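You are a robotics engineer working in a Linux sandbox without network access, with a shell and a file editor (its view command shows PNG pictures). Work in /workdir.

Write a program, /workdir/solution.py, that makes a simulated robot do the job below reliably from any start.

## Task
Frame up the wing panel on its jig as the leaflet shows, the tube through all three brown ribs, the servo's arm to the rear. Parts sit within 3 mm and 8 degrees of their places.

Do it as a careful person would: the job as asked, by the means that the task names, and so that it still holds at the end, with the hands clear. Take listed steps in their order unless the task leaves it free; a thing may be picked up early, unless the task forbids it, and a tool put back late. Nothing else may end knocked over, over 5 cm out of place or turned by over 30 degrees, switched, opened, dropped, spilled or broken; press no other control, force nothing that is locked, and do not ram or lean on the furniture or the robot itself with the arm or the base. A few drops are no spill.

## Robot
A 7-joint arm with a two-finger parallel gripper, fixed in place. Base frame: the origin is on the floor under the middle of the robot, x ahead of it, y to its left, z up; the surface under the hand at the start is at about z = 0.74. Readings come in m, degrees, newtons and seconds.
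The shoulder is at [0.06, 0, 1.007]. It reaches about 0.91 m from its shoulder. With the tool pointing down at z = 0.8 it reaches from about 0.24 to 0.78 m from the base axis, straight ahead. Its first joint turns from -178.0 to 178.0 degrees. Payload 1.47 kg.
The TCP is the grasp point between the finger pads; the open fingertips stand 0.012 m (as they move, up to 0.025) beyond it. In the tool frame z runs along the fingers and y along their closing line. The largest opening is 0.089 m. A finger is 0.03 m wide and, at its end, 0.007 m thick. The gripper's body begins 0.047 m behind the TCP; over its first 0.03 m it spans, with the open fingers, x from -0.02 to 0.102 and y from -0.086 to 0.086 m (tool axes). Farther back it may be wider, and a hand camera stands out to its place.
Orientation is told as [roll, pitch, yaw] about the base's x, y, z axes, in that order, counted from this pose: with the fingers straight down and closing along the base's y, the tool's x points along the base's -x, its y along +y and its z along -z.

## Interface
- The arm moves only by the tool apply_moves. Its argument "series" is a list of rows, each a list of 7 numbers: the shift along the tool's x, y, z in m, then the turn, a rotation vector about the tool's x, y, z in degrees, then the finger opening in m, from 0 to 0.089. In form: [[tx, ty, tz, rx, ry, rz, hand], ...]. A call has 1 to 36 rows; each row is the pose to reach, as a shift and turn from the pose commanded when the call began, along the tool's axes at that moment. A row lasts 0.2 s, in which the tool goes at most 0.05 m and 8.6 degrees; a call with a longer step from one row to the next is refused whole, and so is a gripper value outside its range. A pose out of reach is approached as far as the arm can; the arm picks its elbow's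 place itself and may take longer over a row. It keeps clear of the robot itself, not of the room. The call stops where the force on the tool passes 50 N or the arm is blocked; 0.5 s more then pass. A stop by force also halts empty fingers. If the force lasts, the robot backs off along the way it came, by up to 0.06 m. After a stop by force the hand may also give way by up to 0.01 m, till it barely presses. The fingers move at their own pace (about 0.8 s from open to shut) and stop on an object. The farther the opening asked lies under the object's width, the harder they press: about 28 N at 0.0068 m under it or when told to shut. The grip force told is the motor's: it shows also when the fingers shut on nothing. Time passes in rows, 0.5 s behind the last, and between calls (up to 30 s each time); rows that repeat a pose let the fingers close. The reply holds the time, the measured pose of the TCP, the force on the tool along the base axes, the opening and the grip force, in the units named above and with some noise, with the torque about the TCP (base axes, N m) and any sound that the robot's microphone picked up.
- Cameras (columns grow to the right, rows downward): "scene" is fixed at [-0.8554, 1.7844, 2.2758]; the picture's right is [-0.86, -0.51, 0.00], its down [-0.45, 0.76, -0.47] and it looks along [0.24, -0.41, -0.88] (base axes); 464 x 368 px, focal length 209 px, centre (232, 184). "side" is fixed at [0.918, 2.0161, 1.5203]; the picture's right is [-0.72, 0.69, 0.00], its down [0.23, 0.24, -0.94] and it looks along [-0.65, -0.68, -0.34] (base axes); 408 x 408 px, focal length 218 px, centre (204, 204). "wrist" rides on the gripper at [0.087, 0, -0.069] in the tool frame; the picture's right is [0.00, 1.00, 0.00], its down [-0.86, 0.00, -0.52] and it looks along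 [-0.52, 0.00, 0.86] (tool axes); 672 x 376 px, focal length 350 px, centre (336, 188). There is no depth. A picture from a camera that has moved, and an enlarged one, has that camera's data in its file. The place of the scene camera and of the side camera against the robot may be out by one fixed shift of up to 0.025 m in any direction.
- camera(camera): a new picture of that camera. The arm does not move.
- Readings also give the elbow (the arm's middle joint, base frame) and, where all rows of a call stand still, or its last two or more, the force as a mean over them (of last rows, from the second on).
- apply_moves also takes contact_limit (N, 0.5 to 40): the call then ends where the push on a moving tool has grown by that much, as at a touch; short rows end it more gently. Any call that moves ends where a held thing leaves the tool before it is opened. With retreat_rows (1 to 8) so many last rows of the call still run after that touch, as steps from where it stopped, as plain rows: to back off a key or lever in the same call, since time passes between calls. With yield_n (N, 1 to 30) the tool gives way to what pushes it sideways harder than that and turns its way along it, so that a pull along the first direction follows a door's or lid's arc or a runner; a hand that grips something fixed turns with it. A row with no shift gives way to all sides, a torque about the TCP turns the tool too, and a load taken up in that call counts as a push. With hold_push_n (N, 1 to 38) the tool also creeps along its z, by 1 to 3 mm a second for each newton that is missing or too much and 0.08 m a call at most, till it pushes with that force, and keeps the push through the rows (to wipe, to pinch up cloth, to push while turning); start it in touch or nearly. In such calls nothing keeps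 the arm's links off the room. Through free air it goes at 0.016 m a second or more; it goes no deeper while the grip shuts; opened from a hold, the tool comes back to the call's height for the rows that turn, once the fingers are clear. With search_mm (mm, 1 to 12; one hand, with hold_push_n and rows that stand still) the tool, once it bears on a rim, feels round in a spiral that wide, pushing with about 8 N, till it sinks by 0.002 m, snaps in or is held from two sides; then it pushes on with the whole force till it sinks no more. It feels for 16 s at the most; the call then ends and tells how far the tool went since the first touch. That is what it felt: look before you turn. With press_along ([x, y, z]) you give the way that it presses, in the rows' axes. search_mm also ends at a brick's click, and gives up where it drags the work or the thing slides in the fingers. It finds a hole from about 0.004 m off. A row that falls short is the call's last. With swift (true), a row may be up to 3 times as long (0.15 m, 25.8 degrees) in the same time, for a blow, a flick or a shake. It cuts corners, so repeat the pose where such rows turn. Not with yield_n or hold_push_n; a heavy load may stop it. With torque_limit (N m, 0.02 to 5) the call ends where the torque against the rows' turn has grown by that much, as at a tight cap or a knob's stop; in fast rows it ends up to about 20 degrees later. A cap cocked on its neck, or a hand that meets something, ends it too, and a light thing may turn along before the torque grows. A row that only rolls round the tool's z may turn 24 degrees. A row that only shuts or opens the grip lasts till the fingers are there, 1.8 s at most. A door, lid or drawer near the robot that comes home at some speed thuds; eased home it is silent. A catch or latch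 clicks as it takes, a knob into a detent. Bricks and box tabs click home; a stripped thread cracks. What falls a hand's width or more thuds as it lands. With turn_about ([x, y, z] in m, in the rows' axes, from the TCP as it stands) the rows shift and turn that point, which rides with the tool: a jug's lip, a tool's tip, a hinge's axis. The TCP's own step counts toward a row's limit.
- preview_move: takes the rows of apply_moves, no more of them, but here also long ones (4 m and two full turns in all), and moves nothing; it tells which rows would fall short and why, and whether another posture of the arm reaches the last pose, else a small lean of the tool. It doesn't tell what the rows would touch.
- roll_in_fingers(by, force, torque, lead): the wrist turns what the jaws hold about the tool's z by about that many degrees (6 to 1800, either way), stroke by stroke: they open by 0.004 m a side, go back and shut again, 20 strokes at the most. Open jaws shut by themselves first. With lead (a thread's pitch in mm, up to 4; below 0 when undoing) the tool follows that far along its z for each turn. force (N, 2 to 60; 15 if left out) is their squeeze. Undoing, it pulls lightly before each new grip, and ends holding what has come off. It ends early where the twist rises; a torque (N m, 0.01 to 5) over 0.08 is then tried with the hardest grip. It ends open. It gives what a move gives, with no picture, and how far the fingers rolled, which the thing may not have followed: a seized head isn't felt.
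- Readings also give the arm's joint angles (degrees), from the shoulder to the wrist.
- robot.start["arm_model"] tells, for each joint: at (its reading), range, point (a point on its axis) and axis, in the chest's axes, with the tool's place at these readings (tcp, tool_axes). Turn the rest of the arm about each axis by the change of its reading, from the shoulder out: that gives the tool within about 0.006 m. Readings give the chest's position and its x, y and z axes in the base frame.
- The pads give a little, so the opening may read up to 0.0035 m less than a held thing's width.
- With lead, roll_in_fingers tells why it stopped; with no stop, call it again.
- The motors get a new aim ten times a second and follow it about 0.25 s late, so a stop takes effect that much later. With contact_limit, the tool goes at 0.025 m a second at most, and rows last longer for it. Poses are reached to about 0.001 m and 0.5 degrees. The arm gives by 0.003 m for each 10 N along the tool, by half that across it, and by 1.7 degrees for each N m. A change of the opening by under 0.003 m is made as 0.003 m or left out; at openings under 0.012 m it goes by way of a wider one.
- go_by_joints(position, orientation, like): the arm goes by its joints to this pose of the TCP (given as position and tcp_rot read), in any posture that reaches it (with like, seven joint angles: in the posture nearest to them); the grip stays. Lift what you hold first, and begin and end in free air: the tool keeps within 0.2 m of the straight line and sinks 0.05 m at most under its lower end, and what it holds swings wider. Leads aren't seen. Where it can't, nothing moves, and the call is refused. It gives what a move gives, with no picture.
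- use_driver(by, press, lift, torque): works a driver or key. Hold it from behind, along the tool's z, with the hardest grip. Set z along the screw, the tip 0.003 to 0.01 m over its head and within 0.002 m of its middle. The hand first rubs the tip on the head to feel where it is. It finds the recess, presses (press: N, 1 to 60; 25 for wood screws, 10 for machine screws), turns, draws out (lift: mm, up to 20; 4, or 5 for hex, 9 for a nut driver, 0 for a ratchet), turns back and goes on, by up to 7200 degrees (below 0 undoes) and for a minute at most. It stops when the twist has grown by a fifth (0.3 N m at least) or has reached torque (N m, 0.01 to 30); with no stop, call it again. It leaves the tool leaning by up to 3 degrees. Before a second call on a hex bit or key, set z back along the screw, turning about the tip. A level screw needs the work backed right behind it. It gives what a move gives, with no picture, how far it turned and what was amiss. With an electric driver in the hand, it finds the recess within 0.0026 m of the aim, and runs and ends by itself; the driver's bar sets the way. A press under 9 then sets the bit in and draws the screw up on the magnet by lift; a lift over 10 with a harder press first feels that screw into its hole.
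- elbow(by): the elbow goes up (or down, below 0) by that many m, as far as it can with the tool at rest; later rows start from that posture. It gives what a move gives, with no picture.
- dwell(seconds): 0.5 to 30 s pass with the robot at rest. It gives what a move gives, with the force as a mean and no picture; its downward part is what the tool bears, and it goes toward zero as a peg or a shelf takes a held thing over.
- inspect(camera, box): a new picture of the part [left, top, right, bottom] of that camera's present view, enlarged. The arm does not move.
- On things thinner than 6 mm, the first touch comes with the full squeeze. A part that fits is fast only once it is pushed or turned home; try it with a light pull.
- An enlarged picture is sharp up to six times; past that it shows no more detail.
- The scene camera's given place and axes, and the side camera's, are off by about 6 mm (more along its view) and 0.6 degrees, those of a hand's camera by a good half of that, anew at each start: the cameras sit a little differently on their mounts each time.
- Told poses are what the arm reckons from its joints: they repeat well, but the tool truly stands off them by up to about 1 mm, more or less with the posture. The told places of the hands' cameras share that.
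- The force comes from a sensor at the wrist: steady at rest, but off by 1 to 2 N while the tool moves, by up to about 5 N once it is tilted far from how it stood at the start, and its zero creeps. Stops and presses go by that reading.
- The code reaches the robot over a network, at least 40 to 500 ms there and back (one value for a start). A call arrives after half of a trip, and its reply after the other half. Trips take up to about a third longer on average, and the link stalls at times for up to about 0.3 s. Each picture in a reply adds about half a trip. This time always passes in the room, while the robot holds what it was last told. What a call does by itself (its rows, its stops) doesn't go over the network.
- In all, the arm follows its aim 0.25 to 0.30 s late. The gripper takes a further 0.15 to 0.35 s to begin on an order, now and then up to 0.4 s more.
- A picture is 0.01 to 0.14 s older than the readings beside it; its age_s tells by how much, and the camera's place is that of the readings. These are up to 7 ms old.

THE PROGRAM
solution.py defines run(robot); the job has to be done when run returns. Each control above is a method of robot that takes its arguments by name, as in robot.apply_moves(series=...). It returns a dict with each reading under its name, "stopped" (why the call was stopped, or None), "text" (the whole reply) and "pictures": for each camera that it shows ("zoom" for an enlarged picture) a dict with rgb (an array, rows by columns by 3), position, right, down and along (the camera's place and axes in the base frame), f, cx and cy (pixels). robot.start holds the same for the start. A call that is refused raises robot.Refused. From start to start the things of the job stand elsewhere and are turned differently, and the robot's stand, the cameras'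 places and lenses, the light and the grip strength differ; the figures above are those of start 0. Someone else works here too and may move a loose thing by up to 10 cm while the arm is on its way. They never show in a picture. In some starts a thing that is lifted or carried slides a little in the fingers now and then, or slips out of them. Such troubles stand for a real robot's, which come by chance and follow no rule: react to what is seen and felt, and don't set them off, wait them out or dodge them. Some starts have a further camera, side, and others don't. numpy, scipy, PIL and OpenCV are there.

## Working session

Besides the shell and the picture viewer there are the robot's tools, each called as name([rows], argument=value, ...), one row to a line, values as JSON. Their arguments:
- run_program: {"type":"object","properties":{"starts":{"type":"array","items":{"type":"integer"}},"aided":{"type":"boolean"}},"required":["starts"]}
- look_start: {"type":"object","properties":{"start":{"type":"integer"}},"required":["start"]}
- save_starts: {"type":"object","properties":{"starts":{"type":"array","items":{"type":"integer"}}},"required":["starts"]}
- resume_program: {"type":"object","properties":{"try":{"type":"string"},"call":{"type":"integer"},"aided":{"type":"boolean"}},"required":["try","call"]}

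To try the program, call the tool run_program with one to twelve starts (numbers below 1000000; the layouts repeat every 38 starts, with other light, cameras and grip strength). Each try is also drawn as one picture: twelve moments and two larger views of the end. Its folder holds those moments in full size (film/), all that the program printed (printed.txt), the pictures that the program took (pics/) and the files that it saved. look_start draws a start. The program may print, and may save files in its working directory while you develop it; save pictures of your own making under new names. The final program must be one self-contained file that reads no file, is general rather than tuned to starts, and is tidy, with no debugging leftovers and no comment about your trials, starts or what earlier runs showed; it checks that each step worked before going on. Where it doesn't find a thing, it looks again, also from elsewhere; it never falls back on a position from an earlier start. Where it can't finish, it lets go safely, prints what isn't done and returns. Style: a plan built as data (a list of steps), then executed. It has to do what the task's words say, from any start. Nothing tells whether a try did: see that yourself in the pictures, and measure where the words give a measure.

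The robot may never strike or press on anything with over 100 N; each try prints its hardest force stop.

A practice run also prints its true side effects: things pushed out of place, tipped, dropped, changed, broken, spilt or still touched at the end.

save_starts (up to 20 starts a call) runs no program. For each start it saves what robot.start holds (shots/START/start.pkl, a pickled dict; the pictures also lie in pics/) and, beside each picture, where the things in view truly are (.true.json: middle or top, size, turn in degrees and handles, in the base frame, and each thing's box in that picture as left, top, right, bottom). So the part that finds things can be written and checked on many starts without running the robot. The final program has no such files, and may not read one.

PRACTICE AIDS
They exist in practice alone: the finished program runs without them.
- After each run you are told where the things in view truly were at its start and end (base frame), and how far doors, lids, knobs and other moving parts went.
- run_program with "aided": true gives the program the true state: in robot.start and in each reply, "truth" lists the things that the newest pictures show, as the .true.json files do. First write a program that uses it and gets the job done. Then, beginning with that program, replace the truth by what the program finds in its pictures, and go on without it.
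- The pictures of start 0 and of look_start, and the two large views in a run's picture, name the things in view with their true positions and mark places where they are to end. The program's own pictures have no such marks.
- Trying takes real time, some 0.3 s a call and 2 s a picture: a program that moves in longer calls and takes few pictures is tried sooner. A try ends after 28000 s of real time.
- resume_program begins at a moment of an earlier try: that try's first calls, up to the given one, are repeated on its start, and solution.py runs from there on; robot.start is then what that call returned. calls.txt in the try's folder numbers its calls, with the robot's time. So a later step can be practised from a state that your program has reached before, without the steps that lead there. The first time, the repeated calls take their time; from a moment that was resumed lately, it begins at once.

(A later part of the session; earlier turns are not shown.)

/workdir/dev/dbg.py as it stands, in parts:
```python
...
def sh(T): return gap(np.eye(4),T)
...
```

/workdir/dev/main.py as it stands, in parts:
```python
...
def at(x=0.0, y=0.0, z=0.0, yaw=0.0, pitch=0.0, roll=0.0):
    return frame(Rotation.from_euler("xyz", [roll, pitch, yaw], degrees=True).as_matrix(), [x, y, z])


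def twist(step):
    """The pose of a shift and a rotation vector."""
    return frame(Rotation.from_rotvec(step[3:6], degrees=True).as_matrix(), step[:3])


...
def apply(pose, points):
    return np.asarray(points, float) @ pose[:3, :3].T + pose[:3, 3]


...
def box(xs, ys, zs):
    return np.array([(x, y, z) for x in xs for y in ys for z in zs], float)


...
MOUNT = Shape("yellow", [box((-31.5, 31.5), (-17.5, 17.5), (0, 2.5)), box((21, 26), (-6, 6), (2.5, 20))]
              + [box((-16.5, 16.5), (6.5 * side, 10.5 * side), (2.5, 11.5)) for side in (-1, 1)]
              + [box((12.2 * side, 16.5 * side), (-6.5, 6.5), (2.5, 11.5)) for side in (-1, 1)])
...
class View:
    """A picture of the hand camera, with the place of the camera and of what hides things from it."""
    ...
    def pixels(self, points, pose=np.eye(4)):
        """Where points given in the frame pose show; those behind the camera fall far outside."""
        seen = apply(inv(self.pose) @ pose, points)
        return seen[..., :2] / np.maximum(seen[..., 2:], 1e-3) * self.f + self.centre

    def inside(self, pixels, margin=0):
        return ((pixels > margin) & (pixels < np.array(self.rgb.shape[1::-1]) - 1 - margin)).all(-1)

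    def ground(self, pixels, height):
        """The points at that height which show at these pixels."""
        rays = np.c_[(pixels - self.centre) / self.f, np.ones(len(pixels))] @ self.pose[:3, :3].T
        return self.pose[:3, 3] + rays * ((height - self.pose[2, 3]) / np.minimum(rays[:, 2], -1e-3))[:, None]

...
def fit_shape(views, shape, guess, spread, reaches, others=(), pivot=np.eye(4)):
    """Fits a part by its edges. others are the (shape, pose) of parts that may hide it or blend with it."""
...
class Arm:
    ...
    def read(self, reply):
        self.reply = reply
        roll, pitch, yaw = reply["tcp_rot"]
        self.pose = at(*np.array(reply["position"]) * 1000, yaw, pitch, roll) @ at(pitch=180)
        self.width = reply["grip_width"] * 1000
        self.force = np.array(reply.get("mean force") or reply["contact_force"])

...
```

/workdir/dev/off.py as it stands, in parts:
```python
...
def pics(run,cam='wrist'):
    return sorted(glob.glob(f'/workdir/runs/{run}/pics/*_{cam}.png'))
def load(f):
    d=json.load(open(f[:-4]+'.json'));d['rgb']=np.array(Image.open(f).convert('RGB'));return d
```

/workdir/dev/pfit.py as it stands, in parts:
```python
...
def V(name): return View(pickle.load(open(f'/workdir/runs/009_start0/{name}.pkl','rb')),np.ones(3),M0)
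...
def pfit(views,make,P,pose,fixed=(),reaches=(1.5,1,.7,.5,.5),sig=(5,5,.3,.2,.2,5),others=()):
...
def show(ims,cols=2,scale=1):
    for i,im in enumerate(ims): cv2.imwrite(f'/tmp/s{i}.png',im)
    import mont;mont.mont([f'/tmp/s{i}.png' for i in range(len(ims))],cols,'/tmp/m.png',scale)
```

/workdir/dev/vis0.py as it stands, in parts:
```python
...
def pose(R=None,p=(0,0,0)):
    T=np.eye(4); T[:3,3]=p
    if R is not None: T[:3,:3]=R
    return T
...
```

```bash
cd /workdir/dev; cat build.sh dbg.py trace.py t4.py off.py pfit.py c1.py mont.py; ls /workdir /workdir/runs /workdir/shots | head -150; nproc; free -g
```

```text
#!/bin/bash
# build.sh [tail]
cd /workdir/dev; cat src/*.py > main.py
if [ -n "$1" ]; then cat main.py "$@" > ../solution.py; else cp main.py ../solution.py; fi
python3 -m py_compile ../solution.py && echo built


import pickle,time
np.set_printoptions(precision=2,suppress=True,linewidth=190)
def sh(T): return gap(np.eye(4),T)
def overlay(name,view,found=None,shapes=()):
    im=np.clip(view.rgb,0,255).astype(np.uint8)[...,::-1].copy();k=2
    im=cv2.resize(im,None,fx=k,fy=k,interpolation=cv2.INTER_CUBIC)
    def dot(p,c):
        for x,y in p:
            if abs(x)<5000 and abs(y)<5000: cv2.circle(im,(int(round((x+.5)*k-.5)),int(round((y+.5)*k-.5))),1,c,-1)
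    for shape,pose in shapes:
        pts=shape.outline(apply(inv(pose),view.pose[:3,3]))[0]
        dot(view.pixels(pts,pose),(255,0,255))
    if found:
        for m in found.matches:
            if m.view is view:
                ok=abs(m.misses(found.pose))<.45
                dot(m.spots[ok],(0,255,0));dot(m.spots[~ok],(0,0,255))
    cv2.imwrite(name+'.jpg',im,[1,88])
def truth(reply,name,near):
    best=None
    for t in (reply.get('truth') or []) if not isinstance(reply.get('truth'),dict) else reply['truth'].get('things',[]):
        if name in t['name']:
            d=norm(np.array(t['centre'])*1000-near)
            if best is None or d<best[0]: best=(d,t)


LAST={}
def instrument(robot,save=False):
    for nm in ('camera','inspect'):
        def wrapc(f):
            def g(**k):
                r=f(**k);LAST['r']=r;LAST['n']=LAST.get('n',0)+1;return r
            return g
        setattr(robot,nm,wrapc(getattr(robot,nm)))
    G=globals()
    fs=G['fit_shape'];fj=G['fit_jig']
    def fit_shape(views,shape,guess,*a,**k):
        f=fs(views,shape,guess,*a,**k)
        who=sys._getframe(1).f_code.co_name
        if who not in ('spot_part','<listcomp>','<genexpr>'):
            print(f'   fit[{who}] {f.share:.2f} {f.count}',gap(guess,f.pose),tr(shape,f.pose))
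            if save or f.share<.6:
                for i,v in enumerate(views): overlay(f"v{LAST['n']:03d}_{who}_{i}",v,f,[(shape,f.pose)])
        return f
    def fit_jig(views,guess,*a,**k):
        f=fj(views,guess,*a,**k)
        who=sys._getframe(1).f_code.co_name
        if who!='calibrate': print(f'   jig[{who}] {f.share:.2f} {f.count}',gap(guess,f.pose))
        return f
    G['fit_shape']=fit_shape;G['fit_jig']=fit_jig
    rows=Arm.rows
    def rows2(self,steps,**o):
        ok=rows(self,steps,**o)
        if not ok or sys._getframe(1).f_code.co_name=='nudge':
            B=LAST['b'];tips=apply(inv(B.jig)@self.pose,(0,0,finger_length(self.width)))
            print('   rows',{k:v for k,v in o.items() if k!='press_along'},'tips',tips,'F',self.force,'M',self.reply['moment'],'w %.1f'%self.width,(self.reply['stopped'] or '')[:90])
        return ok
    Arm.rows=rows2
import sys
NAMES={}
def tr(shape,pose):
    nm={id(RIB):'rib',id(TALL_SPAR):'tall',id(LOW_SPAR):'low',id(TOP_SPAR):'top spar',id(LEADING_EDGE):'leading',id(TRAILING_EDGE):'trailing',id(TUBE):'tube',id(MOUNT):'mount',id(SERVO):'wing servo'}[id(shape)]
    c=apply(pose,shape.corners);mid=apply(pose,(shape.corners.min(0)+shape.corners.max(0))/2)
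    t=truth(LAST['r'],nm,mid)
    return '' if not t else f"T-m {(np.array(t['centre'])*1000-mid).round(1)} yaw {t['yaw']} tilt {t['tilt']}"

def run(robot):
    sys.stdout=open('log.txt','w',buffering=1)
    instrument(robot)
    plan=make_plan()
    b=Builder(robot,[p for _,p in plan]);a=b.arm;LAST['b']=b
    b.find_jig();b.calibrate();print('JIG',sh(b.jig),sh(b.eye.mounting))
    a.swing(b.jig@at(0,0,120)@DOWN)
    for act,p in plan:
        print(p.name,a.reply['time'])
        try:
            held=b.take(p);act(b,p,held);b.let_go(p)
            print('   ERR %.1f'%b.error(p),gap(b.place_of(p),b.lying[p]))
        except Trouble as t:
            print('   TROUBLE',t,'tips',apply(inv(b.jig)@a.pose,(0,0,finger_length(a.width))),a.reply['time'],a.width)
            if 'left' in str(t) or 'slip' in str(t) or 'get through' in str(t):
                print(a.reply['text'][:300]);a.wait();r=robot.camera(camera='wrist')
                a.rise(100);r=robot.camera(camera='wrist')
                sys.stdout=sys.__stdout__
                return
            b.let_go(p)
    sys.stdout=sys.__stdout__
import json,glob,os,sys
from PIL import Image
exec(open('/workdir/dev/main.py').read());exec(open('/workdir/dev/dbg.py').read())
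def pics(run,cam='wrist'):
    return sorted(glob.glob(f'/workdir/runs/{run}/pics/*_{cam}.png'))
def load(f):
    d=json.load(open(f[:-4]+'.json'));d['rgb']=np.array(Image.open(f).convert('RGB'));return d
exec(open('/workdir/dev/off.py').read())
from scipy.optimize import least_squares
M0=twist(np.array([0.9,2.35,-5.2,0.03,0,0.05]))
def V(name): return View(pickle.load(open(f'/workdir/runs/009_start0/{name}.pkl','rb')),np.ones(3),M0)
def edges_of(pieces):
    E=[]
    for pi,piece in enumerate(pieces):
        h=ConvexHull(piece)
        for i,nb in enumerate(h.neighbors):
            for k,j in enumerate(nb):
                one,two=h.equations[i,:3],h.equations[j,:3]
                if i<j and one@two<0.9999:
                    a,b=np.delete(h.simplices[i],k);L=norm(piece[a]-piece[b])
                    n=max(int(L/1.0),1)
                    for t in (np.arange(n)+.5)/n:
                        if L>4 and min(t,1-t)*L<1: continue
                        E.append((pi,a,b,t,*one,*two))
    return np.array(E)
def pts(pieces,E):
    off=np.cumsum([0]+[len(p) for p in pieces]);C=np.vstack(pieces);o=off[E[:,0].astype(int)]
    A,B=C[o+E[:,1].astype(int)],C[o+E[:,2].astype(int)]
    return A+(B-A)*E[:,3:4],unit(B-A)
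def pfit(views,make,P,pose,fixed=(),reaches=(1.5,1,.7,.5,.5),sig=(5,5,.3,.2,.2,5),others=()):
    keys=[k for k in P if k not in fixed];P=dict(P);P0=dict(P);pose0=pose;step=np.zeros(6)
    for reach in reaches:
        pieces=make(**P);E=edges_of(pieces);S=Solid(pieces);p,al=pts(pieces,E);one,two=E[:,4:7],E[:,7:10];obs=[]
        pose=pose0@twist(step)
        for v in views:
            eye=apply(inv(pose),v.pose[:3,3]);s=unit(eye-p);d1,d2=(one*s).sum(1),(two*s).sum(1)
            rim=d1*d2<0;cre=(np.minimum(d1,d2)>.15)&((one*two).sum(1)<.5)
            out=unit(np.cross(al,s));out*=np.sign((out*(one+two)).sum(1)+1e-9)[:,None]
            vis=(S.hit(eye,p+.15*unit(one+two))>0.9995)&(rim|cre)&v.inside(v.pixels(p,pose),8)
            for sol,T in others: vis&=v.hit(sol,T,apply(pose,p),.5)>1
            idx=np.nonzero(vis)[0]
            m=v.trace('shade',pose,p[idx],al[idx],out[idx],reach)
            keep=[idx[np.argmin(norm(p[idx]-q,axis=1))] for q in m.points]
            obs.append((v,np.array(keep),m))
        def res(x):
            Q=dict(P);Q.update(zip(keys,x[6:]));q,_=pts(make(**Q),E);T=pose0@twist(x[:6])
            r=[((v.pixels(q[k],T)-m.spots)*m.normals).sum(1)/m.scales for v,k,m in obs]
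            return np.concatenate(r+[x[:6]/sig*.15,(x[6:]-[P0[k] for k in keys])*.03])
        r=least_squares(res,np.r_[step,[P[k] for k in keys]],loss='cauchy',f_scale=reach/4)
        step=r.x[:6];P.update(zip(keys,r.x[6:]))
    pose=pose0@twist(step)
    print({k:round(float(v),2) for k,v in P.items()},step,'inl',np.mean(abs(r.fun)<.2))
    ims=[]
    for v,k,m in obs:
        im=(255*(np.clip(v.rgb,0,255)/255)**.6).astype(np.uint8)[...,::-1].copy()
        q=v.pixels(pts(make(**P),E)[0][k],pose)
        for (x,y) in q: cv2.circle(im,(int(round(x)),int(round(y))),1,(255,0,255),-1)
        ims.append(im)
    return P,pose,ims
def show(ims,cols=2,scale=1):
    for i,im in enumerate(ims): cv2.imwrite(f'/tmp/s{i}.png',im)
    import mont;mont.mont([f'/tmp/s{i}.png' for i in range(len(ims))],cols,'/tmp/m.png',scale)
exec(open('pfit.py').read())
views=[V(f'servo{i}') for i in range(4)]
Ts=pickle.load(open('Ts.pkl','rb'));print(sh(Ts))
def make(L,W,H,lx,lw,l0,l1,cx,cr,a0,a1,ax0,ax1,aw0,aw1,bx0,bx1,b0,b1):
    return [box((-L,L),(-W,W),(0,H)),box((-lx,lx),(-lw,lw),(l0,l1)),post(circle(cx,0,cr,16),H,a0-.3),
      post([(ax0,-aw0+1.3),(ax0,aw0-1.3),(ax0+1.5,aw0),(ax1-1.2,aw1),(ax1,aw1-1),(ax1,1-aw1),(ax1-1.2,-aw1),(ax0+1.5,-aw0)],a0,a1),
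      box((bx0,bx1),(-W-.25,W+.25),(b0,b1))]
P=dict(L=11.5,W=6,H=23.5,lx=16,lw=5.8,l0=9,l1=10.6,cx=5.5,cr=5.5,a0=28,a1=30,ax0=2,ax1=22,aw0=3,aw1=2.2,bx0=-9,bx1=9,b0=13,b1=21)
T=Ts if Ts[2,3]>100 else frame(Ts[:3,:3],Ts[:3,3]*1000)
T=at(384,-258,749,160)
f=fit_shape(views,SERVO,T,(5,5,1,.2,.2,5),(6,4,2,1));print(f.share,sh(f.pose))
P,T,ims=pfit(views,make,P,f.pose,sig=(5,5,1,.2,.2,5));print(sh(T));show(ims,2,.9)
import cv2,numpy as np,sys
def mont(files,cols,out,scale=1.0):
    ims=[cv2.imread(f) for f in files]
    h=max(i.shape[0] for i in ims); w=max(i.shape[1] for i in ims)
    rows=(len(ims)+cols-1)//cols
    M=np.zeros((rows*h,cols*w,3),np.uint8)
    for k,i in enumerate(ims):
        M[k//cols*h:k//cols*h+i.shape[0],k%cols*w:k%cols*w+i.shape[1]]=i
    if scale!=1: M=cv2.resize(M,None,fx=scale,fy=scale,interpolation=cv2.INTER_AREA if scale<1 else cv2.INTER_CUBIC)
    cv2.imwrite(out,M)
if __name__=='__main__':
    mont(sys.argv[4:],int(sys.argv[2]),sys.argv[1],float(sys.argv[3]))
/workdir:
__pycache__
dev
pics
runs
shots
solution.py
start0

/workdir/runs:
002_start1
004_start0
005_start0
006_start0
007_start0
008_start0
009_start0
010_start0
010_start16
010_start8
011_start0
012_start0
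012_start1
012_start2
012_start3
013_start3
014_start3
014_start4
015_start0
016_start0
017_start10
017_start5
017_start6
017_start7
017_start8
017_start9
018_start13
018_start15
018_start16
018_start22
018_start25
018_start26
018_start27
018_start28
019_start0

/workdir/shots:
0
1
10
11
12
13
14
15
16
17
18
19
2
20
21
22
23
24
25
26
27
28
29
3
30
31
32
33
34
35
36
37
4
5
6
7
8
9
2
               total        used        free      shared  buff/cache   available
Mem:               3           0           3           0           0           3
Swap:              0           0           0
```

View /workdir/start0/pics/000_scene.png

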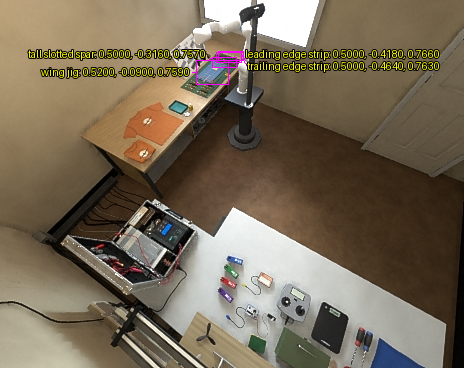

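View /workdir/start0/pics/000_wrist.png

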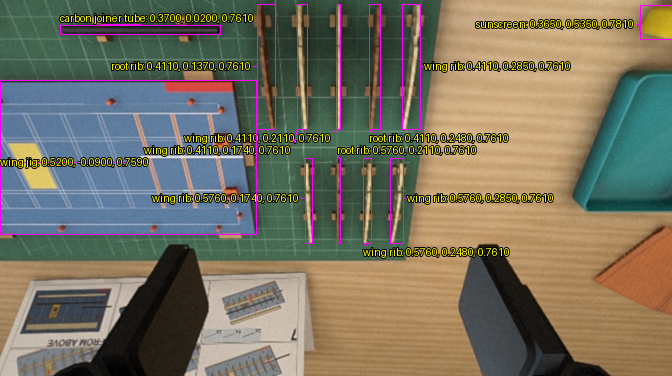

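```bash
cd /workdir/dev; sed -i 's/l0=9,l1=10.6/l0=15,l1=17/; s/L=11.5,W=6,H=23.5/L=11.4,W=5.9,H=23.4/' c1.py; sed -i "s/show(ims,2,.9)/show(ims,2,1)/" c1.py; python3 c1.py
```

```text
[  0.39  -0.26   0.75  -0.01   0.04 159.96]
0.8674698795180723 [ 385.79 -259.92  750.08   -0.07    0.38  159.69]
{'L': 11.31, 'W': 5.63, 'H': 23.44, 'lx': 15.89, 'lw': 5.74, 'l0': 12.04, 'l1': 16.26, 'cx': 5.94, 'cr': 5.13, 'a0': 28.17, 'a1': 30.04, 'ax0': 2.1, 'ax1': 22.2, 'aw0': 2.98, 'aw1': 2.06, 'bx0': -8.99, 'bx1': 9.29, 'b0': 12.27, 'b1': 20.7} [-0.22 -0.13 -0.12 -0.18  0.1  -0.27] inl 0.741503604531411
[ 386.03 -259.88  749.96   -0.26    0.16  159.42]
```

View /tmp/m.png

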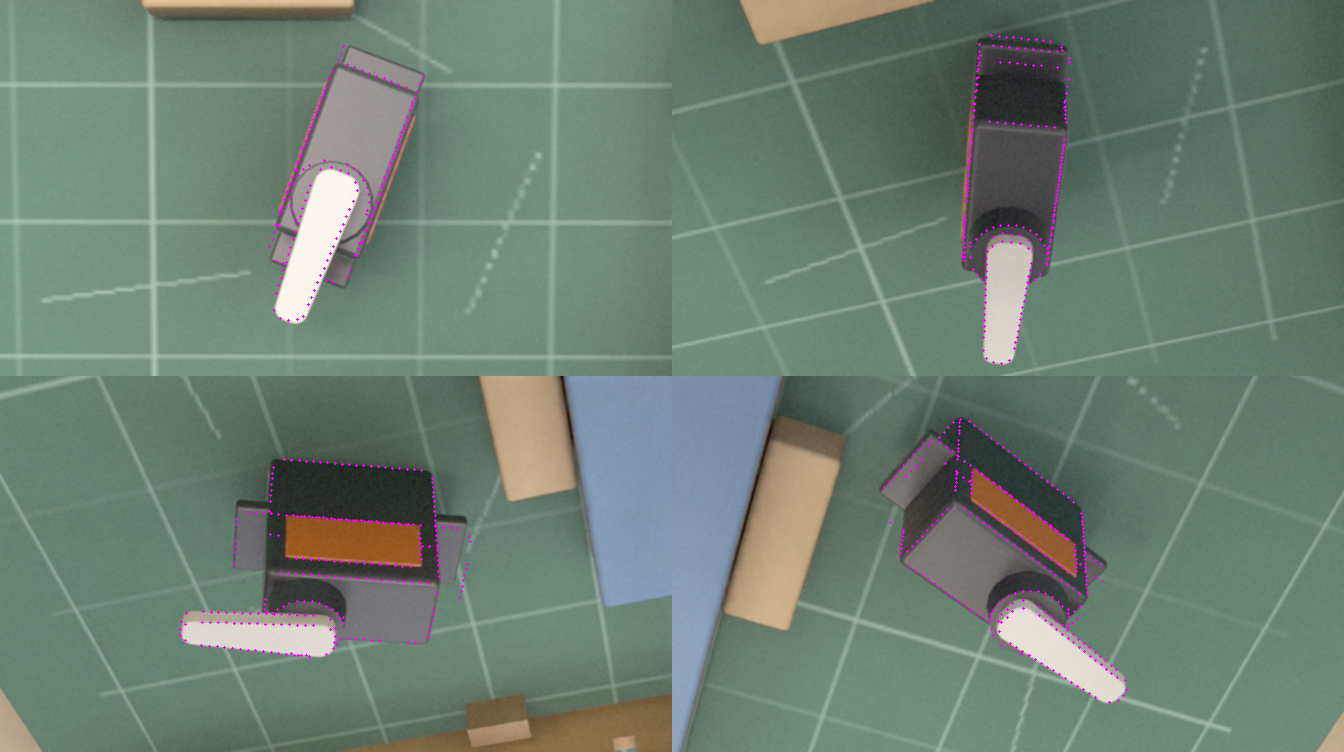

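```bash
cd /workdir/dev; sed -i 's/l0=15,l1=17/l0=11,l1=13/' c1.py; sed -i 's/P,T,ims=pfit(views,make,P,f.pose,sig=(5,5,1,.2,.2,5))/P,T,ims=pfit(views,make,P,f.pose,sig=(5,5,1,.2,.2,5),reaches=(.8,.6,.5,.5))/' c1.py;python3 c1.py
cat > c2.py <<'E'
exec(open('pfit.py').read())
views=[V(f'mount{i}') for i in range(4)]
import json
for t in json.load(open(glob.glob('/workdir/shots/0/pics/*wrist.true.json')[0])): print(t) if 'servo' in str(t) else 0
for t in json.load(open(glob.glob('/workdir/shots/0/pics/*scene.true.json')[0])): print(t) if 'servo' in str(t) else 0
ims=[(255*(np.clip(v.rgb,0,255)/255)**.8).astype(np.uint8)[...,::-1].copy() for v in views];show(ims,2,1)
print([v.ground(np.array([[336,188.]]),752) for v in views])
E
python3 c2.py
```

```text
[  0.39  -0.26   0.75  -0.01   0.04 159.96]
0.8674698795180723 [ 385.79 -259.92  750.08   -0.07    0.38  159.69]
{'L': 11.32, 'W': 5.63, 'H': 23.43, 'lx': 15.83, 'lw': 5.7, 'l0': 11.99, 'l1': 11.95, 'cx': 6.13, 'cr': 5.2, 'a0': 28.12, 'a1': 29.99, 'ax0': 2.18, 'ax1': 22.27, 'aw0': 2.98, 'aw1': 2.06, 'bx0': -8.96, 'bx1': 9.33, 'b0': 12.28, 'b1': 20.7} [-0.2  -0.12 -0.11 -0.17 -0.06 -0.27] inl 0.7476459510357816
[ 386.02 -259.88  749.96   -0.02    0.12  159.42]
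[array([[ 334.08, -135.65,  752.  ]]), array([[ 330.53, -134.51,  752.  ]]), array([[ 334. , -141.3,  752. ]]), array([[ 332.8 , -130.64,  752.  ]])]
```

View /tmp/m.png

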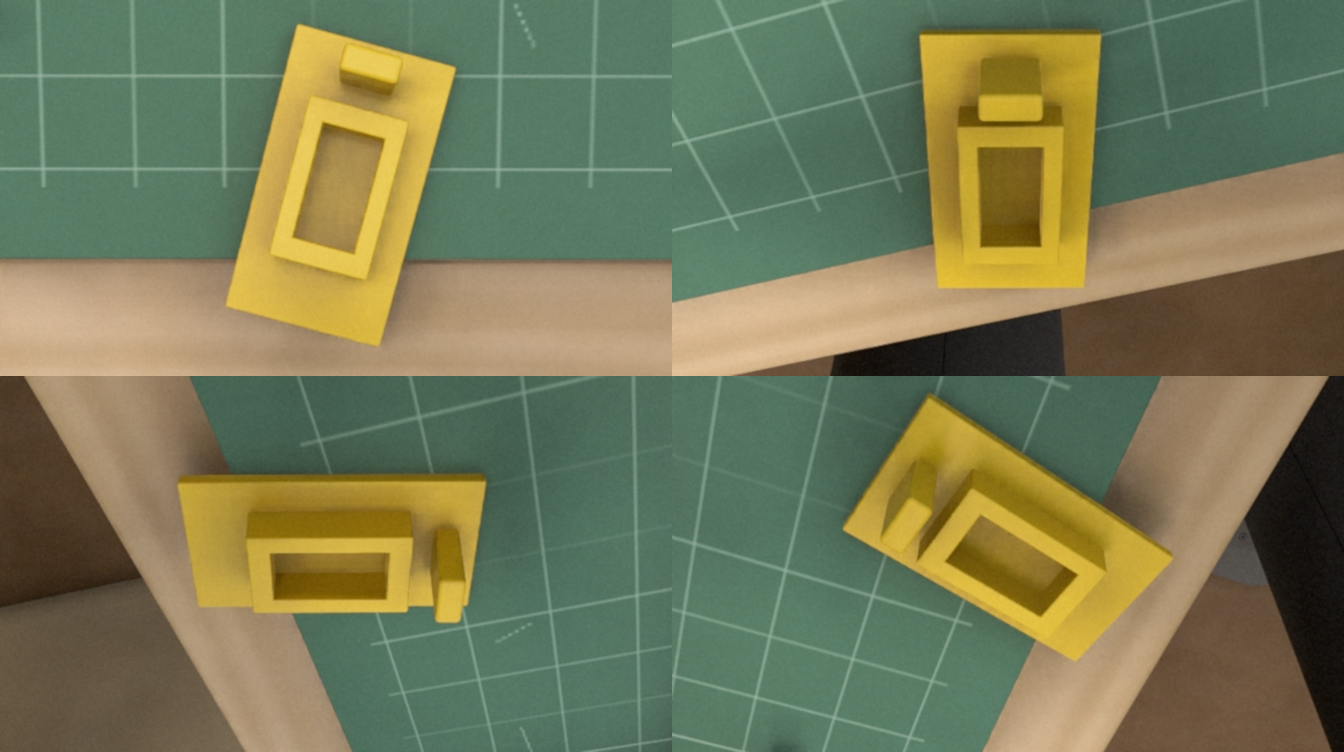

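```bash
cd /workdir/dev; cat > c2.py <<'E'
exec(open('pfit.py').read())
views=[V(f'mount{i}') for i in range(4)]
def make(L,W,T,ox,oy,ix,iy,H,t0,t1,tw,th,c):
    return [box((-L,L),(-W,W),(0,T)),box((t0,t1),(-tw,tw),(T,th))]+[box((c-ox,c+ox),(iy*s,oy*s),(T,H)) for s in (-1,1)]+[box((c+ix*s,c+ox*s),(-iy,iy),(T,H)) for s in (-1,1)]
P=dict(L=31.5,W=17.5,T=2.5,ox=16.5,oy=10.5,ix=12.2,iy=6.5,H=11.5,t0=21,t1=26,tw=6,th=20,c=0)
best=max((fit_shape(views,MOUNT,at(332,-135,749,y),(5,5,1,.2,.2,15),(6,4,2,1)) for y in range(0,360,30)),key=lambda f:f.share);print(best.share,sh(best.pose))
P,T,ims=pfit(views,make,P,best.pose,sig=(5,5,1,.2,.2,5),reaches=(1.5,1,.8,.6,.5,.5));print(sh(T));show(ims,2,1)
E
python3 c2.py; python3 - <<'E'
import json,glob
for f in glob.glob('/workdir/shots/0/pics/*.true.json'):
    d=json.load(open(f))
    for t in (d if isinstance(d,list) else d.get('things')):
        if 'servo' in t['name']: print(f,t)
E
```

```text
0.8747433264887063 [ 334.18 -136.    750.16   -0.26   -0.24  -14.88]
{'L': 31.23, 'W': 17.58, 'T': 0.01, 'ox': 16.82, 'oy': 10.51, 'ix': 12.26, 'iy': 6.65, 'H': 8.93, 't0': 21.78, 't1': 26.97, 'tw': 5.69, 'th': 16.88, 'c': -0.47} [ 0.1   0.01  2.58 -0.01  0.2  -0.03] inl 0.8101587301587302
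[ 334.28 -136.    752.73   -0.24   -0.04  -14.9 ]
```

View /tmp/m.png

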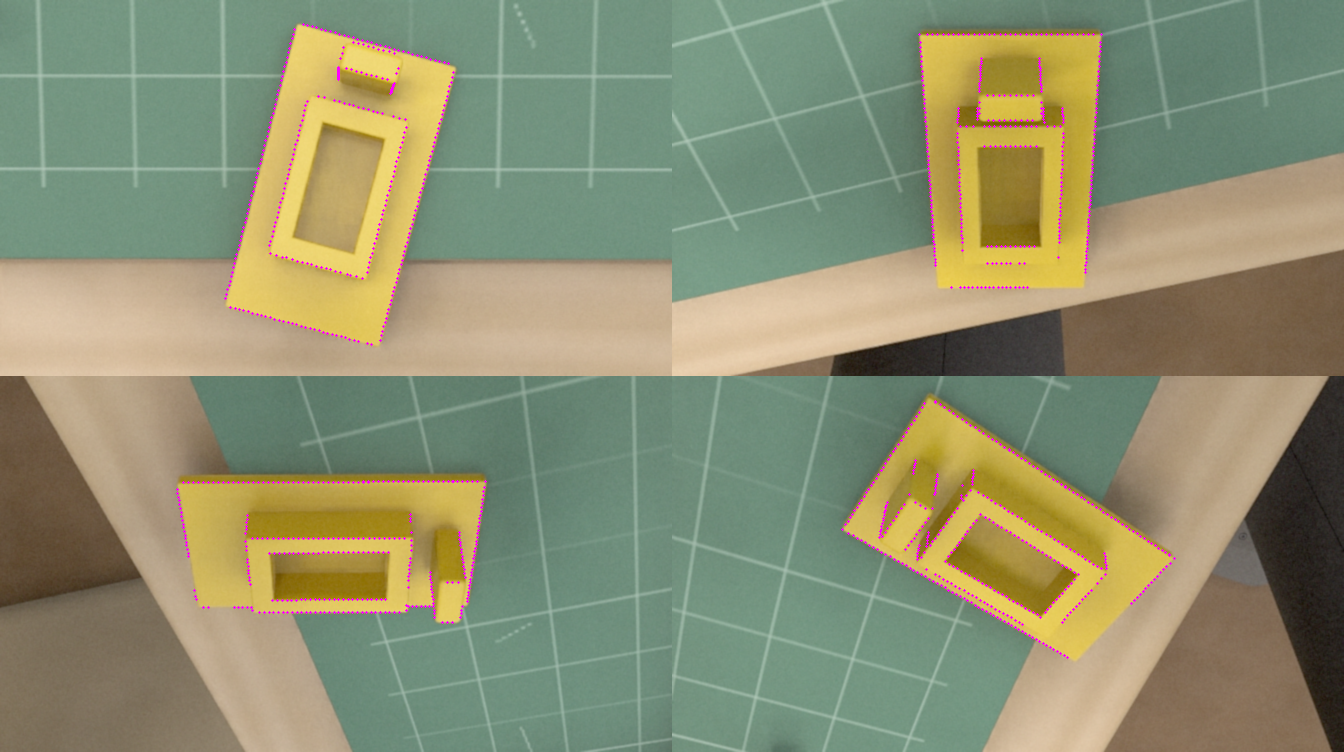

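```bash
cd /workdir/dev; python3 - <<'E'
import json,glob
seen=set()
for f in sorted(glob.glob('/workdir/shots/*/pics/*.true.json')):
    d=json.load(open(f))
    for t in (d if isinstance(d,list) else d.get('things')):
        k=(t['name'],str(t.get('size')))
        if any(w in t['name'] for w in ('servo','rib','spar','edge','tube','jig')) and t['name'] not in seen: seen.add(t['name']);print(t)
E
grep -A14 -h "^servo mount" ../runs/017_start{5,6,10}/log.txt | cut -c1-170 | head -70
```

```text
{'name': 'tall slotted spar', 'centre': [0.5, -0.316, 0.757], 'size': [0.344, 0.003, 0.016], 'yaw': 0.0, 'tilt': 0, 'foot_top_z': [0.749, 0.765], 'box': [212, 57, 236, 67]}
{'name': 'root rib', 'centre': [0.411, 0.248, 0.761], 'size': [0.003, 0.124, 0.025], 'yaw': -90.0, 'tilt': 0, 'foot_top_z': [0.749, 0.774]}
{'name': 'wing rib', 'centre': [0.411, 0.285, 0.761], 'size': [0.003, 0.124, 0.025], 'yaw': -90.0, 'tilt': 0, 'foot_top_z': [0.749, 0.774]}
{'name': 'carbon joiner tube', 'centre': [0.37, 0.02, 0.761], 'size': [0.15, 0.008, 0.008], 'yaw': -90.0, 'tilt': 0, 'foot_top_z': [0.757, 0.765]}
{'name': 'carbon top spar', 'centre': [0.5, -0.384, 0.762], 'size': [0.344, 0.008, 0.006], 'yaw': 0.0, 'tilt': 0, 'foot_top_z': [0.759, 0.765]}
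{'name': 'leading edge strip', 'centre': [0.5, -0.418, 0.766], 'size': [0.344, 0.011, 0.014], 'yaw': 0.0, 'tilt': 0, 'foot_top_z': [0.759, 0.773], 'box': [216, 52, 241, 62]}
{'name': 'trailing edge strip', 'centre': [0.5, -0.464, 0.763], 'size': [0.344, 0.026, 0.009], 'yaw': 0.0, 'tilt': 0, 'foot_top_z': [0.759, 0.768], 'box': [218, 51, 243, 60]}
{'name': 'wing jig', 'centre': [0.52, -0.09, 0.759], 'size': [0.38, 0.2, 0.021], 'yaw': -90.0, 'tilt': 0, 'foot_top_z': [0.749, 0.77], 'box': [196, 60, 228, 84]}
{'name': 'low slotted spar', 'centre': [0.6, -0.4, 0.755], 'size': [0.344, 0.003, 0.012], 'yaw': 0.0, 'tilt': 0, 'foot_top_z': [0.749, 0.761]}
{'name': 'servo mount', 'centre': [0.465, -0.179, 0.759], 'size': [0.035, 0.063, 0.02], 'yaw': 0.0, 'tilt': 0, 'foot_top_z': [0.749, 0.769]}
{'name': 'wing servo', 'centre': [0.42, -0.191, 0.764], 'size': [0.012, 0.038, 0.03], 'yaw': 170.0, 'tilt': 0, 'foot_top_z': [0.749, 0.779]}
servo mount 855.1
   fit[locate] 0.68 216 [ 0.01  0.04  0.44 -0.25  0.91  0.21] T-m [ 1.4  1.6 -0.5] yaw -63.0 tilt 0
   fit[take] 0.88 115 [ 0.15 -0.12 -0.02  0.04 -0.01 -0.14] T-m [ 1.2  1.6 -0.5] yaw -63.0 tilt 0
   fit[sight] 0.66 64 [-1.35  0.73  0.    0.    0.   -1.77] T-m [ 0.4  2.  -0.2] yaw -90.0 tilt 1
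   jig[sight] 0.92 197 [ 0.6   0.   -0.58 -0.02 -0.01  0.12]
   rows {} tips [ 24.68 -58.87  37.59] F [-0.31  0.41  1.09] M [-0.1, 0.03, 0.02] w 5.5 
   rows {} tips [ 24.38 -58.97  35.29] F [-0.36  0.2  -0.03] M [-0.05, -0.05, 0.01] w 5.5 
   rows {} tips [ 25.03 -60.27  33.29] F [-0.26  0.22 -0.1 ] M [-0.06, -0.02, 0.03] w 5.5 
   rows {} tips [ 24.79 -60.17  30.99] F [-0.36  0.2   0.04] M [-0.04, 0.02, 0.02] w 5.5 
   rows {} tips [ 24.89 -59.07  29.79] F [0.07 0.19 1.55] M [-0.1, -0.01, 0.02] w 5.5 
   rows {} tips [ 24.65 -59.07  27.99] F [0.38 0.34 1.78] M [-0.06, 0.03, 0.02] w 5.5 
   rows {} tips [ 24.66 -59.41  26.25] F [0.4  0.32 2.47] M [-0.07, 0.06, 0.02] w 6.0 
   rows {} tips [ 24.66 -59.01  23.95] F [0.95 0.27 2.5 ] M [-0.07, 0.09, 0.04] w 6.0 
   rows {} tips [ 24.86 -59.11  22.15] F [0.86 0.29 2.58] M [-0.06, 0.09, 0.03] w 6.0 
   rows {} tips [ 25.07 -59.2   19.61] F [0.5  0.25 2.43] M [-0.08, 0.07, 0.02] w 6.5 
--
servo mount 1016.8
   fit[locate] 0.80 260 [ 0.38  0.48  0.88  0.49  1.2  -0.05] T-m [-0.7  1.4 -1.1] yaw -170.0 tilt 0
   fit[take] 0.89 116 [-0.18  0.09 -0.02  0.   -0.01  0.04] T-m [-0.8  1.2 -1.1] yaw -170.0 tilt 0
   fit[sight] 0.68 67 [ 0.21  0.22 -0.   -0.   -0.   -0.53] T-m [-0.5  1.6 -1.1] yaw -90.0 tilt 1
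   jig[sight] 0.91 193 [ 1.21  0.   -0.49  0.02 -0.    0.  ]
   rows {} tips [ 23.31 -58.83  38.14] F [0.04 0.17 0.87] M [-0.03, 0.01, 0.01] w 5.4 
   rows {} tips [ 23.57 -59.03  35.84] F [0.5  0.05 1.76] M [-0.04, 0.07, 0.01] w 5.4 
   rows {} tips [ 23.77 -58.93  34.24] F [0.66 0.1  2.12] M [-0.07, 0.08, 0.01] w 5.4 
   rows {} tips [ 23.87 -59.37  33.44] F [-0.39  0.35  3.65] M [-0.08, 0.09, -0.01] w 5.4 
   rows {} tips [ 24.67 -59.57  32.68] F [-0.22  0.55  4.42] M [-0.13, 0.09, -0.01] w 6.1 
   rows {} tips [ 24.61 -59.31  32.58] F [0.64 0.52 4.97] M [-0.13, 0.11, 0.01] w 6.1 
   rows {} tips [ 24.86 -59.61  31.38] F [-0.44  0.89  6.23] M [-0.1, 0.09, -0.01] w 6.1 
   rows {} tips [ 25.06 -59.31  30.88] F [-0.43  0.88  7.16] M [-0.11, 0.11, -0.01] w 6.1 
   rows {} tips [ 25.46 -59.01  30.28] F [-0.31  0.89  7.26] M [-0.12, 0.12, -0.02] w 6.1 
   rows {} tips [ 25.96 -58.76  29.58] F [-0.57  1.21  8.18] M [-0.15, 0.1, -0.02] w 6.1 
--
servo mount 1555.5
   fit[locate] 0.76 244 [ 0.06 -0.26  0.41  0.38 -2.06 -0.54] T-m [-0.2  1.9 -1.1] yaw 0.0 tilt 0
   fit[take] 0.93 120 [ 0.31 -0.2  -0.02  0.   -0.01 -0.05] T-m [-0.4  1.5 -1. ] yaw 0.0 tilt 0
   fit[sight] 0.74 73 [-1.35  0.01 -0.    0.   -0.   -0.02] T-m [ 0.3  1.4 -1.2] yaw -90.0 tilt 1
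   jig[sight] 0.63 223 [ 0.37  0.14 -0.62 -0.05 -0.03 -0.07]
   rows {} tips [ 24.57 -59.94  38.31] F [-0.47 -0.21  4.22] M [0.07, 0.03, 0.06] w 6.1 
   rows {} tips [ 24.92 -60.1   36.79] F [ 0.26 -0.55  5.76] M [0.09, 0.06, 0.06] w 6.3 
   rows {} tips [ 25.22 -60.1   36.49] F [-0.55 -0.63  7.64] M [0.1, 0.14, 0.07] w 6.3 
   rows {} tips [ 25.52 -60.75  36.29] F [-0.36 -0.74  9.28] M [0.12, 0.18, 0.08] w 6.3 
   rows {} tips [ 25.76 -60.65  36.19] F [-0.37 -0.82 10.7 ] M [0.12, 0.17, 0.09] w 6.3 
   rows {} tips [ 26.36 -60.61  36.09] F [-0.92 -0.94 12.26] M [0.13, 0.21, 0.11] w 6.3 
   rows {} tips [ 25.06 -60.6   36.49] F [ 1.09 -0.35  6.1 ] M [0.11, 0.06, 0.06] w 6.3 
   rows {} tips [ 25.09 -59.54  37.81] F [ 0.14 -0.27  2.45] M [0.04, 0.0, 0.05] w 6.1 
   rows {} tips [ 25.53 -60.73  37.21] F [-0.4  -0.06  3.75] M [0.02, 0.03, 0.06] w 6.1 
   rows {} tips [ 25.78 -60.49  36.81] F [-0.27 -0.28  5.85] M [0.04, 0.08, 0.06] w 6.1 
```

```bash
cd /workdir/dev; for s in 13 15 16 22 25 26 27 28; do ls ../runs/018_start$s/pics/*wrist.png | wc -l; done; ls ../runs/018_start13 ../runs/018_start13/pics | head -60; cat ../runs/018_start13/printed.txt | head -30; python3 mont.py /tmp/m.png 4 0.55 $(for s in 13 15 16 22 25 26 27 28; do ls ../runs/018_start$s/pics/*wrist.png | sed -n '12,13p'; done)
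```

```text
4
4
4
4
4
4
4
4
../runs/018_start13:
calls.txt
film
film.png
pics
printed.txt
solution.py

../runs/018_start13/pics:
000_scene.json
000_scene.png
000_side.json
000_side.png
000_wrist.json
000_wrist.png
003_wrist.json
003_wrist.png
007_wrist.json
007_wrist.png
011_wrist.json
011_wrist.png
servo mount [-202.   57.   -5.] 0.759 -170.0 0
wing servo [-201. -191.    0.] 0.764 175.0 0
servo mount [-202.   57.   -5.] 0.759 -170.0 0Traceback (most recent call last):
  File "/workdir/dev/mont.py", line 12, in <module>
    mont(sys.argv[4:],int(sys.argv[2]),sys.argv[1],float(sys.argv[3]))
    ~~~~^^^^^^^^^^^^^^^^^^^^^^^^^^^^^^^^^^^^^^^^^^^^^^^^^^^^^^^^^^^^^^
  File "/workdir/dev/mont.py", line 4, in mont
    h=max(i.shape[0] for i in ims); w=max(i.shape[1] for i in ims)
ValueError: max() iterable argument is empty
```

View /tmp/m.png

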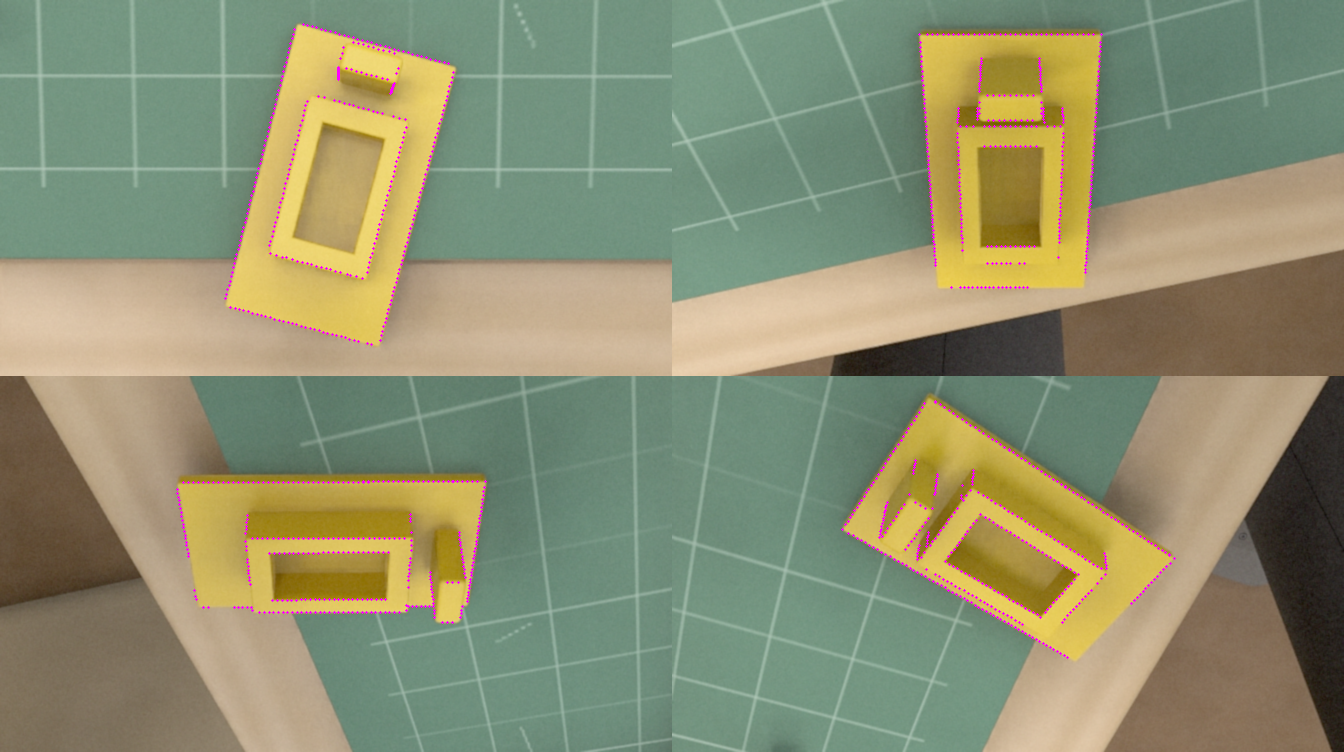

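```bash
cd /workdir/dev; python3 mont.py /tmp/m.png 4 0.6 $(for s in 13 15 16 22 25 26 27 28; do ls ../runs/018_start$s/pics/*wrist.png | sed -n '3,4p'; done)
```

```text
(no output)
```

View /tmp/m.png

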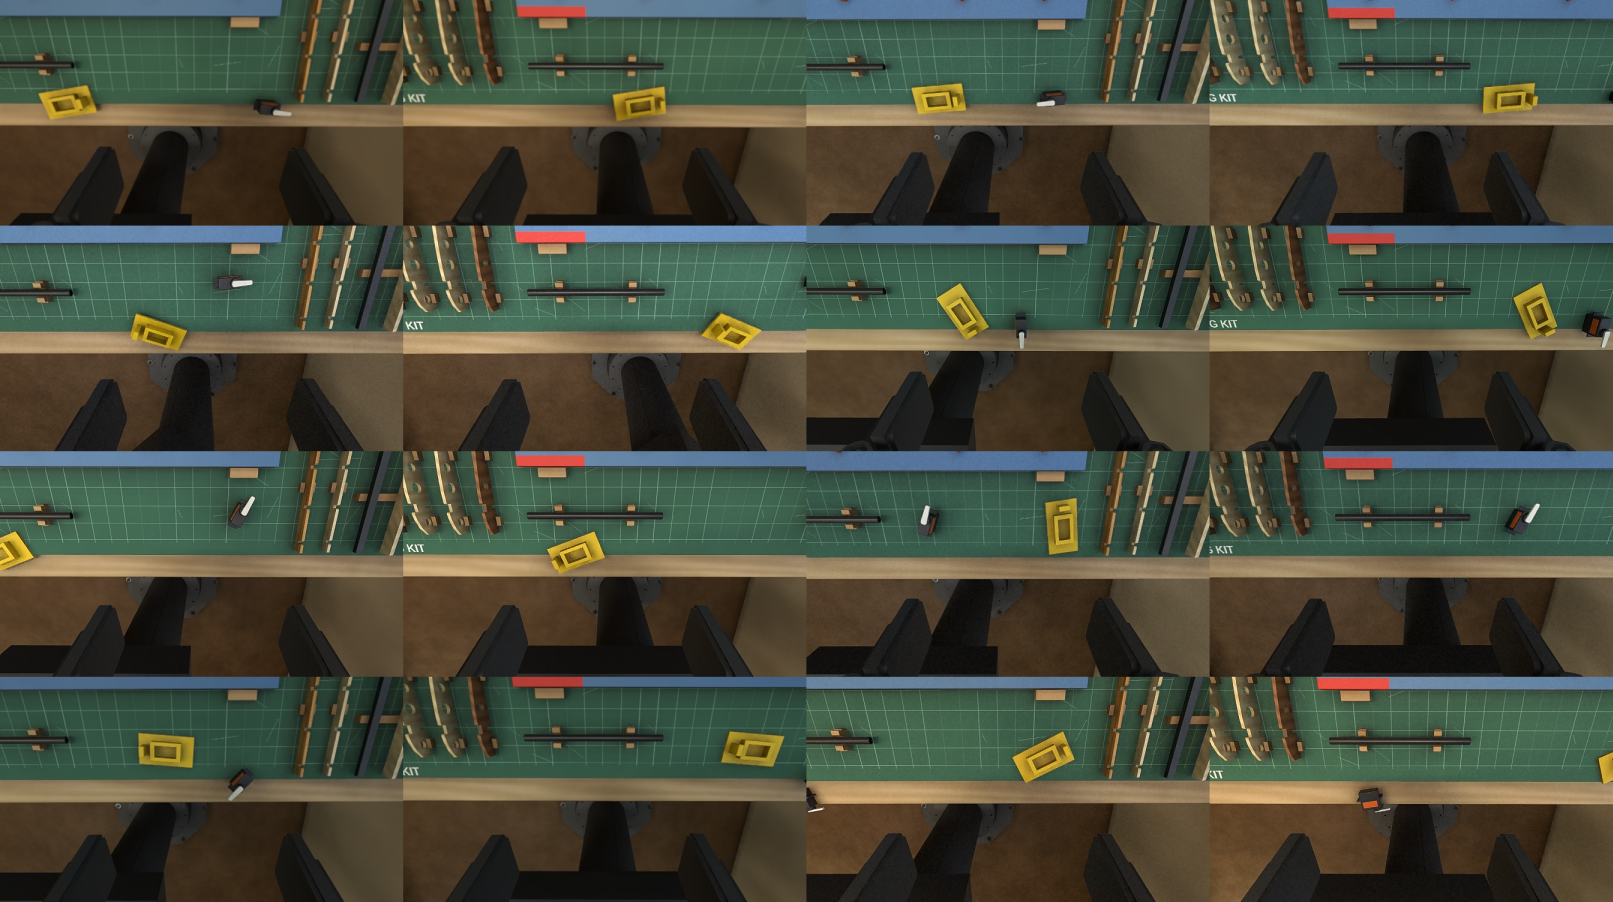

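```bash
cd /workdir/dev; head -3 ../runs/017_start6/log.txt; cat > d1.py <<'E'
exec(open('off.py').read())
import re
def setup(run):
    l=[x for x in open(f'/workdir/runs/{run}/log.txt') if x.startswith('JIG')][0]
    n=np.array(re.findall(r'-?\d+\.?\d*',l),float);return twist(n[:6]),twist(n[6:])
if __name__=='__main__':
    run='017_start6';J,M=setup(run);fs=pics(run)
    k=1.7;xs=np.arange(-240,170,1/k);ys=np.arange(-420,420,1/k)
    P=np.stack([*np.meshgrid(xs,ys,indexing='ij'),np.full((len(xs),len(ys)),-2.)],-1).reshape(-1,3)
    best=np.full(len(P),1e9);out=np.zeros((len(P),3),np.float32)
    for f in fs[-75:]:
        v=View(load(f),np.ones(3),M);e=apply(inv(J),v.pose[:3,3]);px=v.pixels(P,J)
        cost=norm(P[:,:2]-e[:2],axis=1)/(e[2]+2);ok=v.inside(px,2)&(px[:,1]<200)&(cost<best)
        if ok.any():
            best[ok]=cost[ok];out[ok]=v.rgb[px[ok,1].round().astype(int),px[ok,0].round().astype(int)]
    im=np.uint8(out.clip(0,255).reshape(len(xs),len(ys),3)[...,::-1]).copy()
    for y in range(-400,401,50): cv2.putText(im,str(y),(int((y+420)*k),12),0,.4,(255,255,255));cv2.line(im,(int((y+420)*k),0),(int((y+420)*k),20),(255,255,255))
    for x in range(-200,161,50): cv2.putText(im,str(x),(2,int((x+240)*k)),0,.4,(255,255,255));cv2.line(im,(0,int((x+240)*k)),(20,int((x+240)*k)),(255,255,255))
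    cv2.imwrite('/tmp/m.png',im)
E
python3 d1.py
```

```text
JIG [ 570.15 -141.52  761.7    -0.05    0.05    0.1 ] [-0.95 -1.    0.32 -0.13  0.1  -0.09]
tall spar 54.6
   fit[locate] 0.97 501 [-0.29  0.02 -0.22  0.   -0.1  -0.05] T-m [-0.2  1.5 -0.7] yaw 0.0 tilt 0
```

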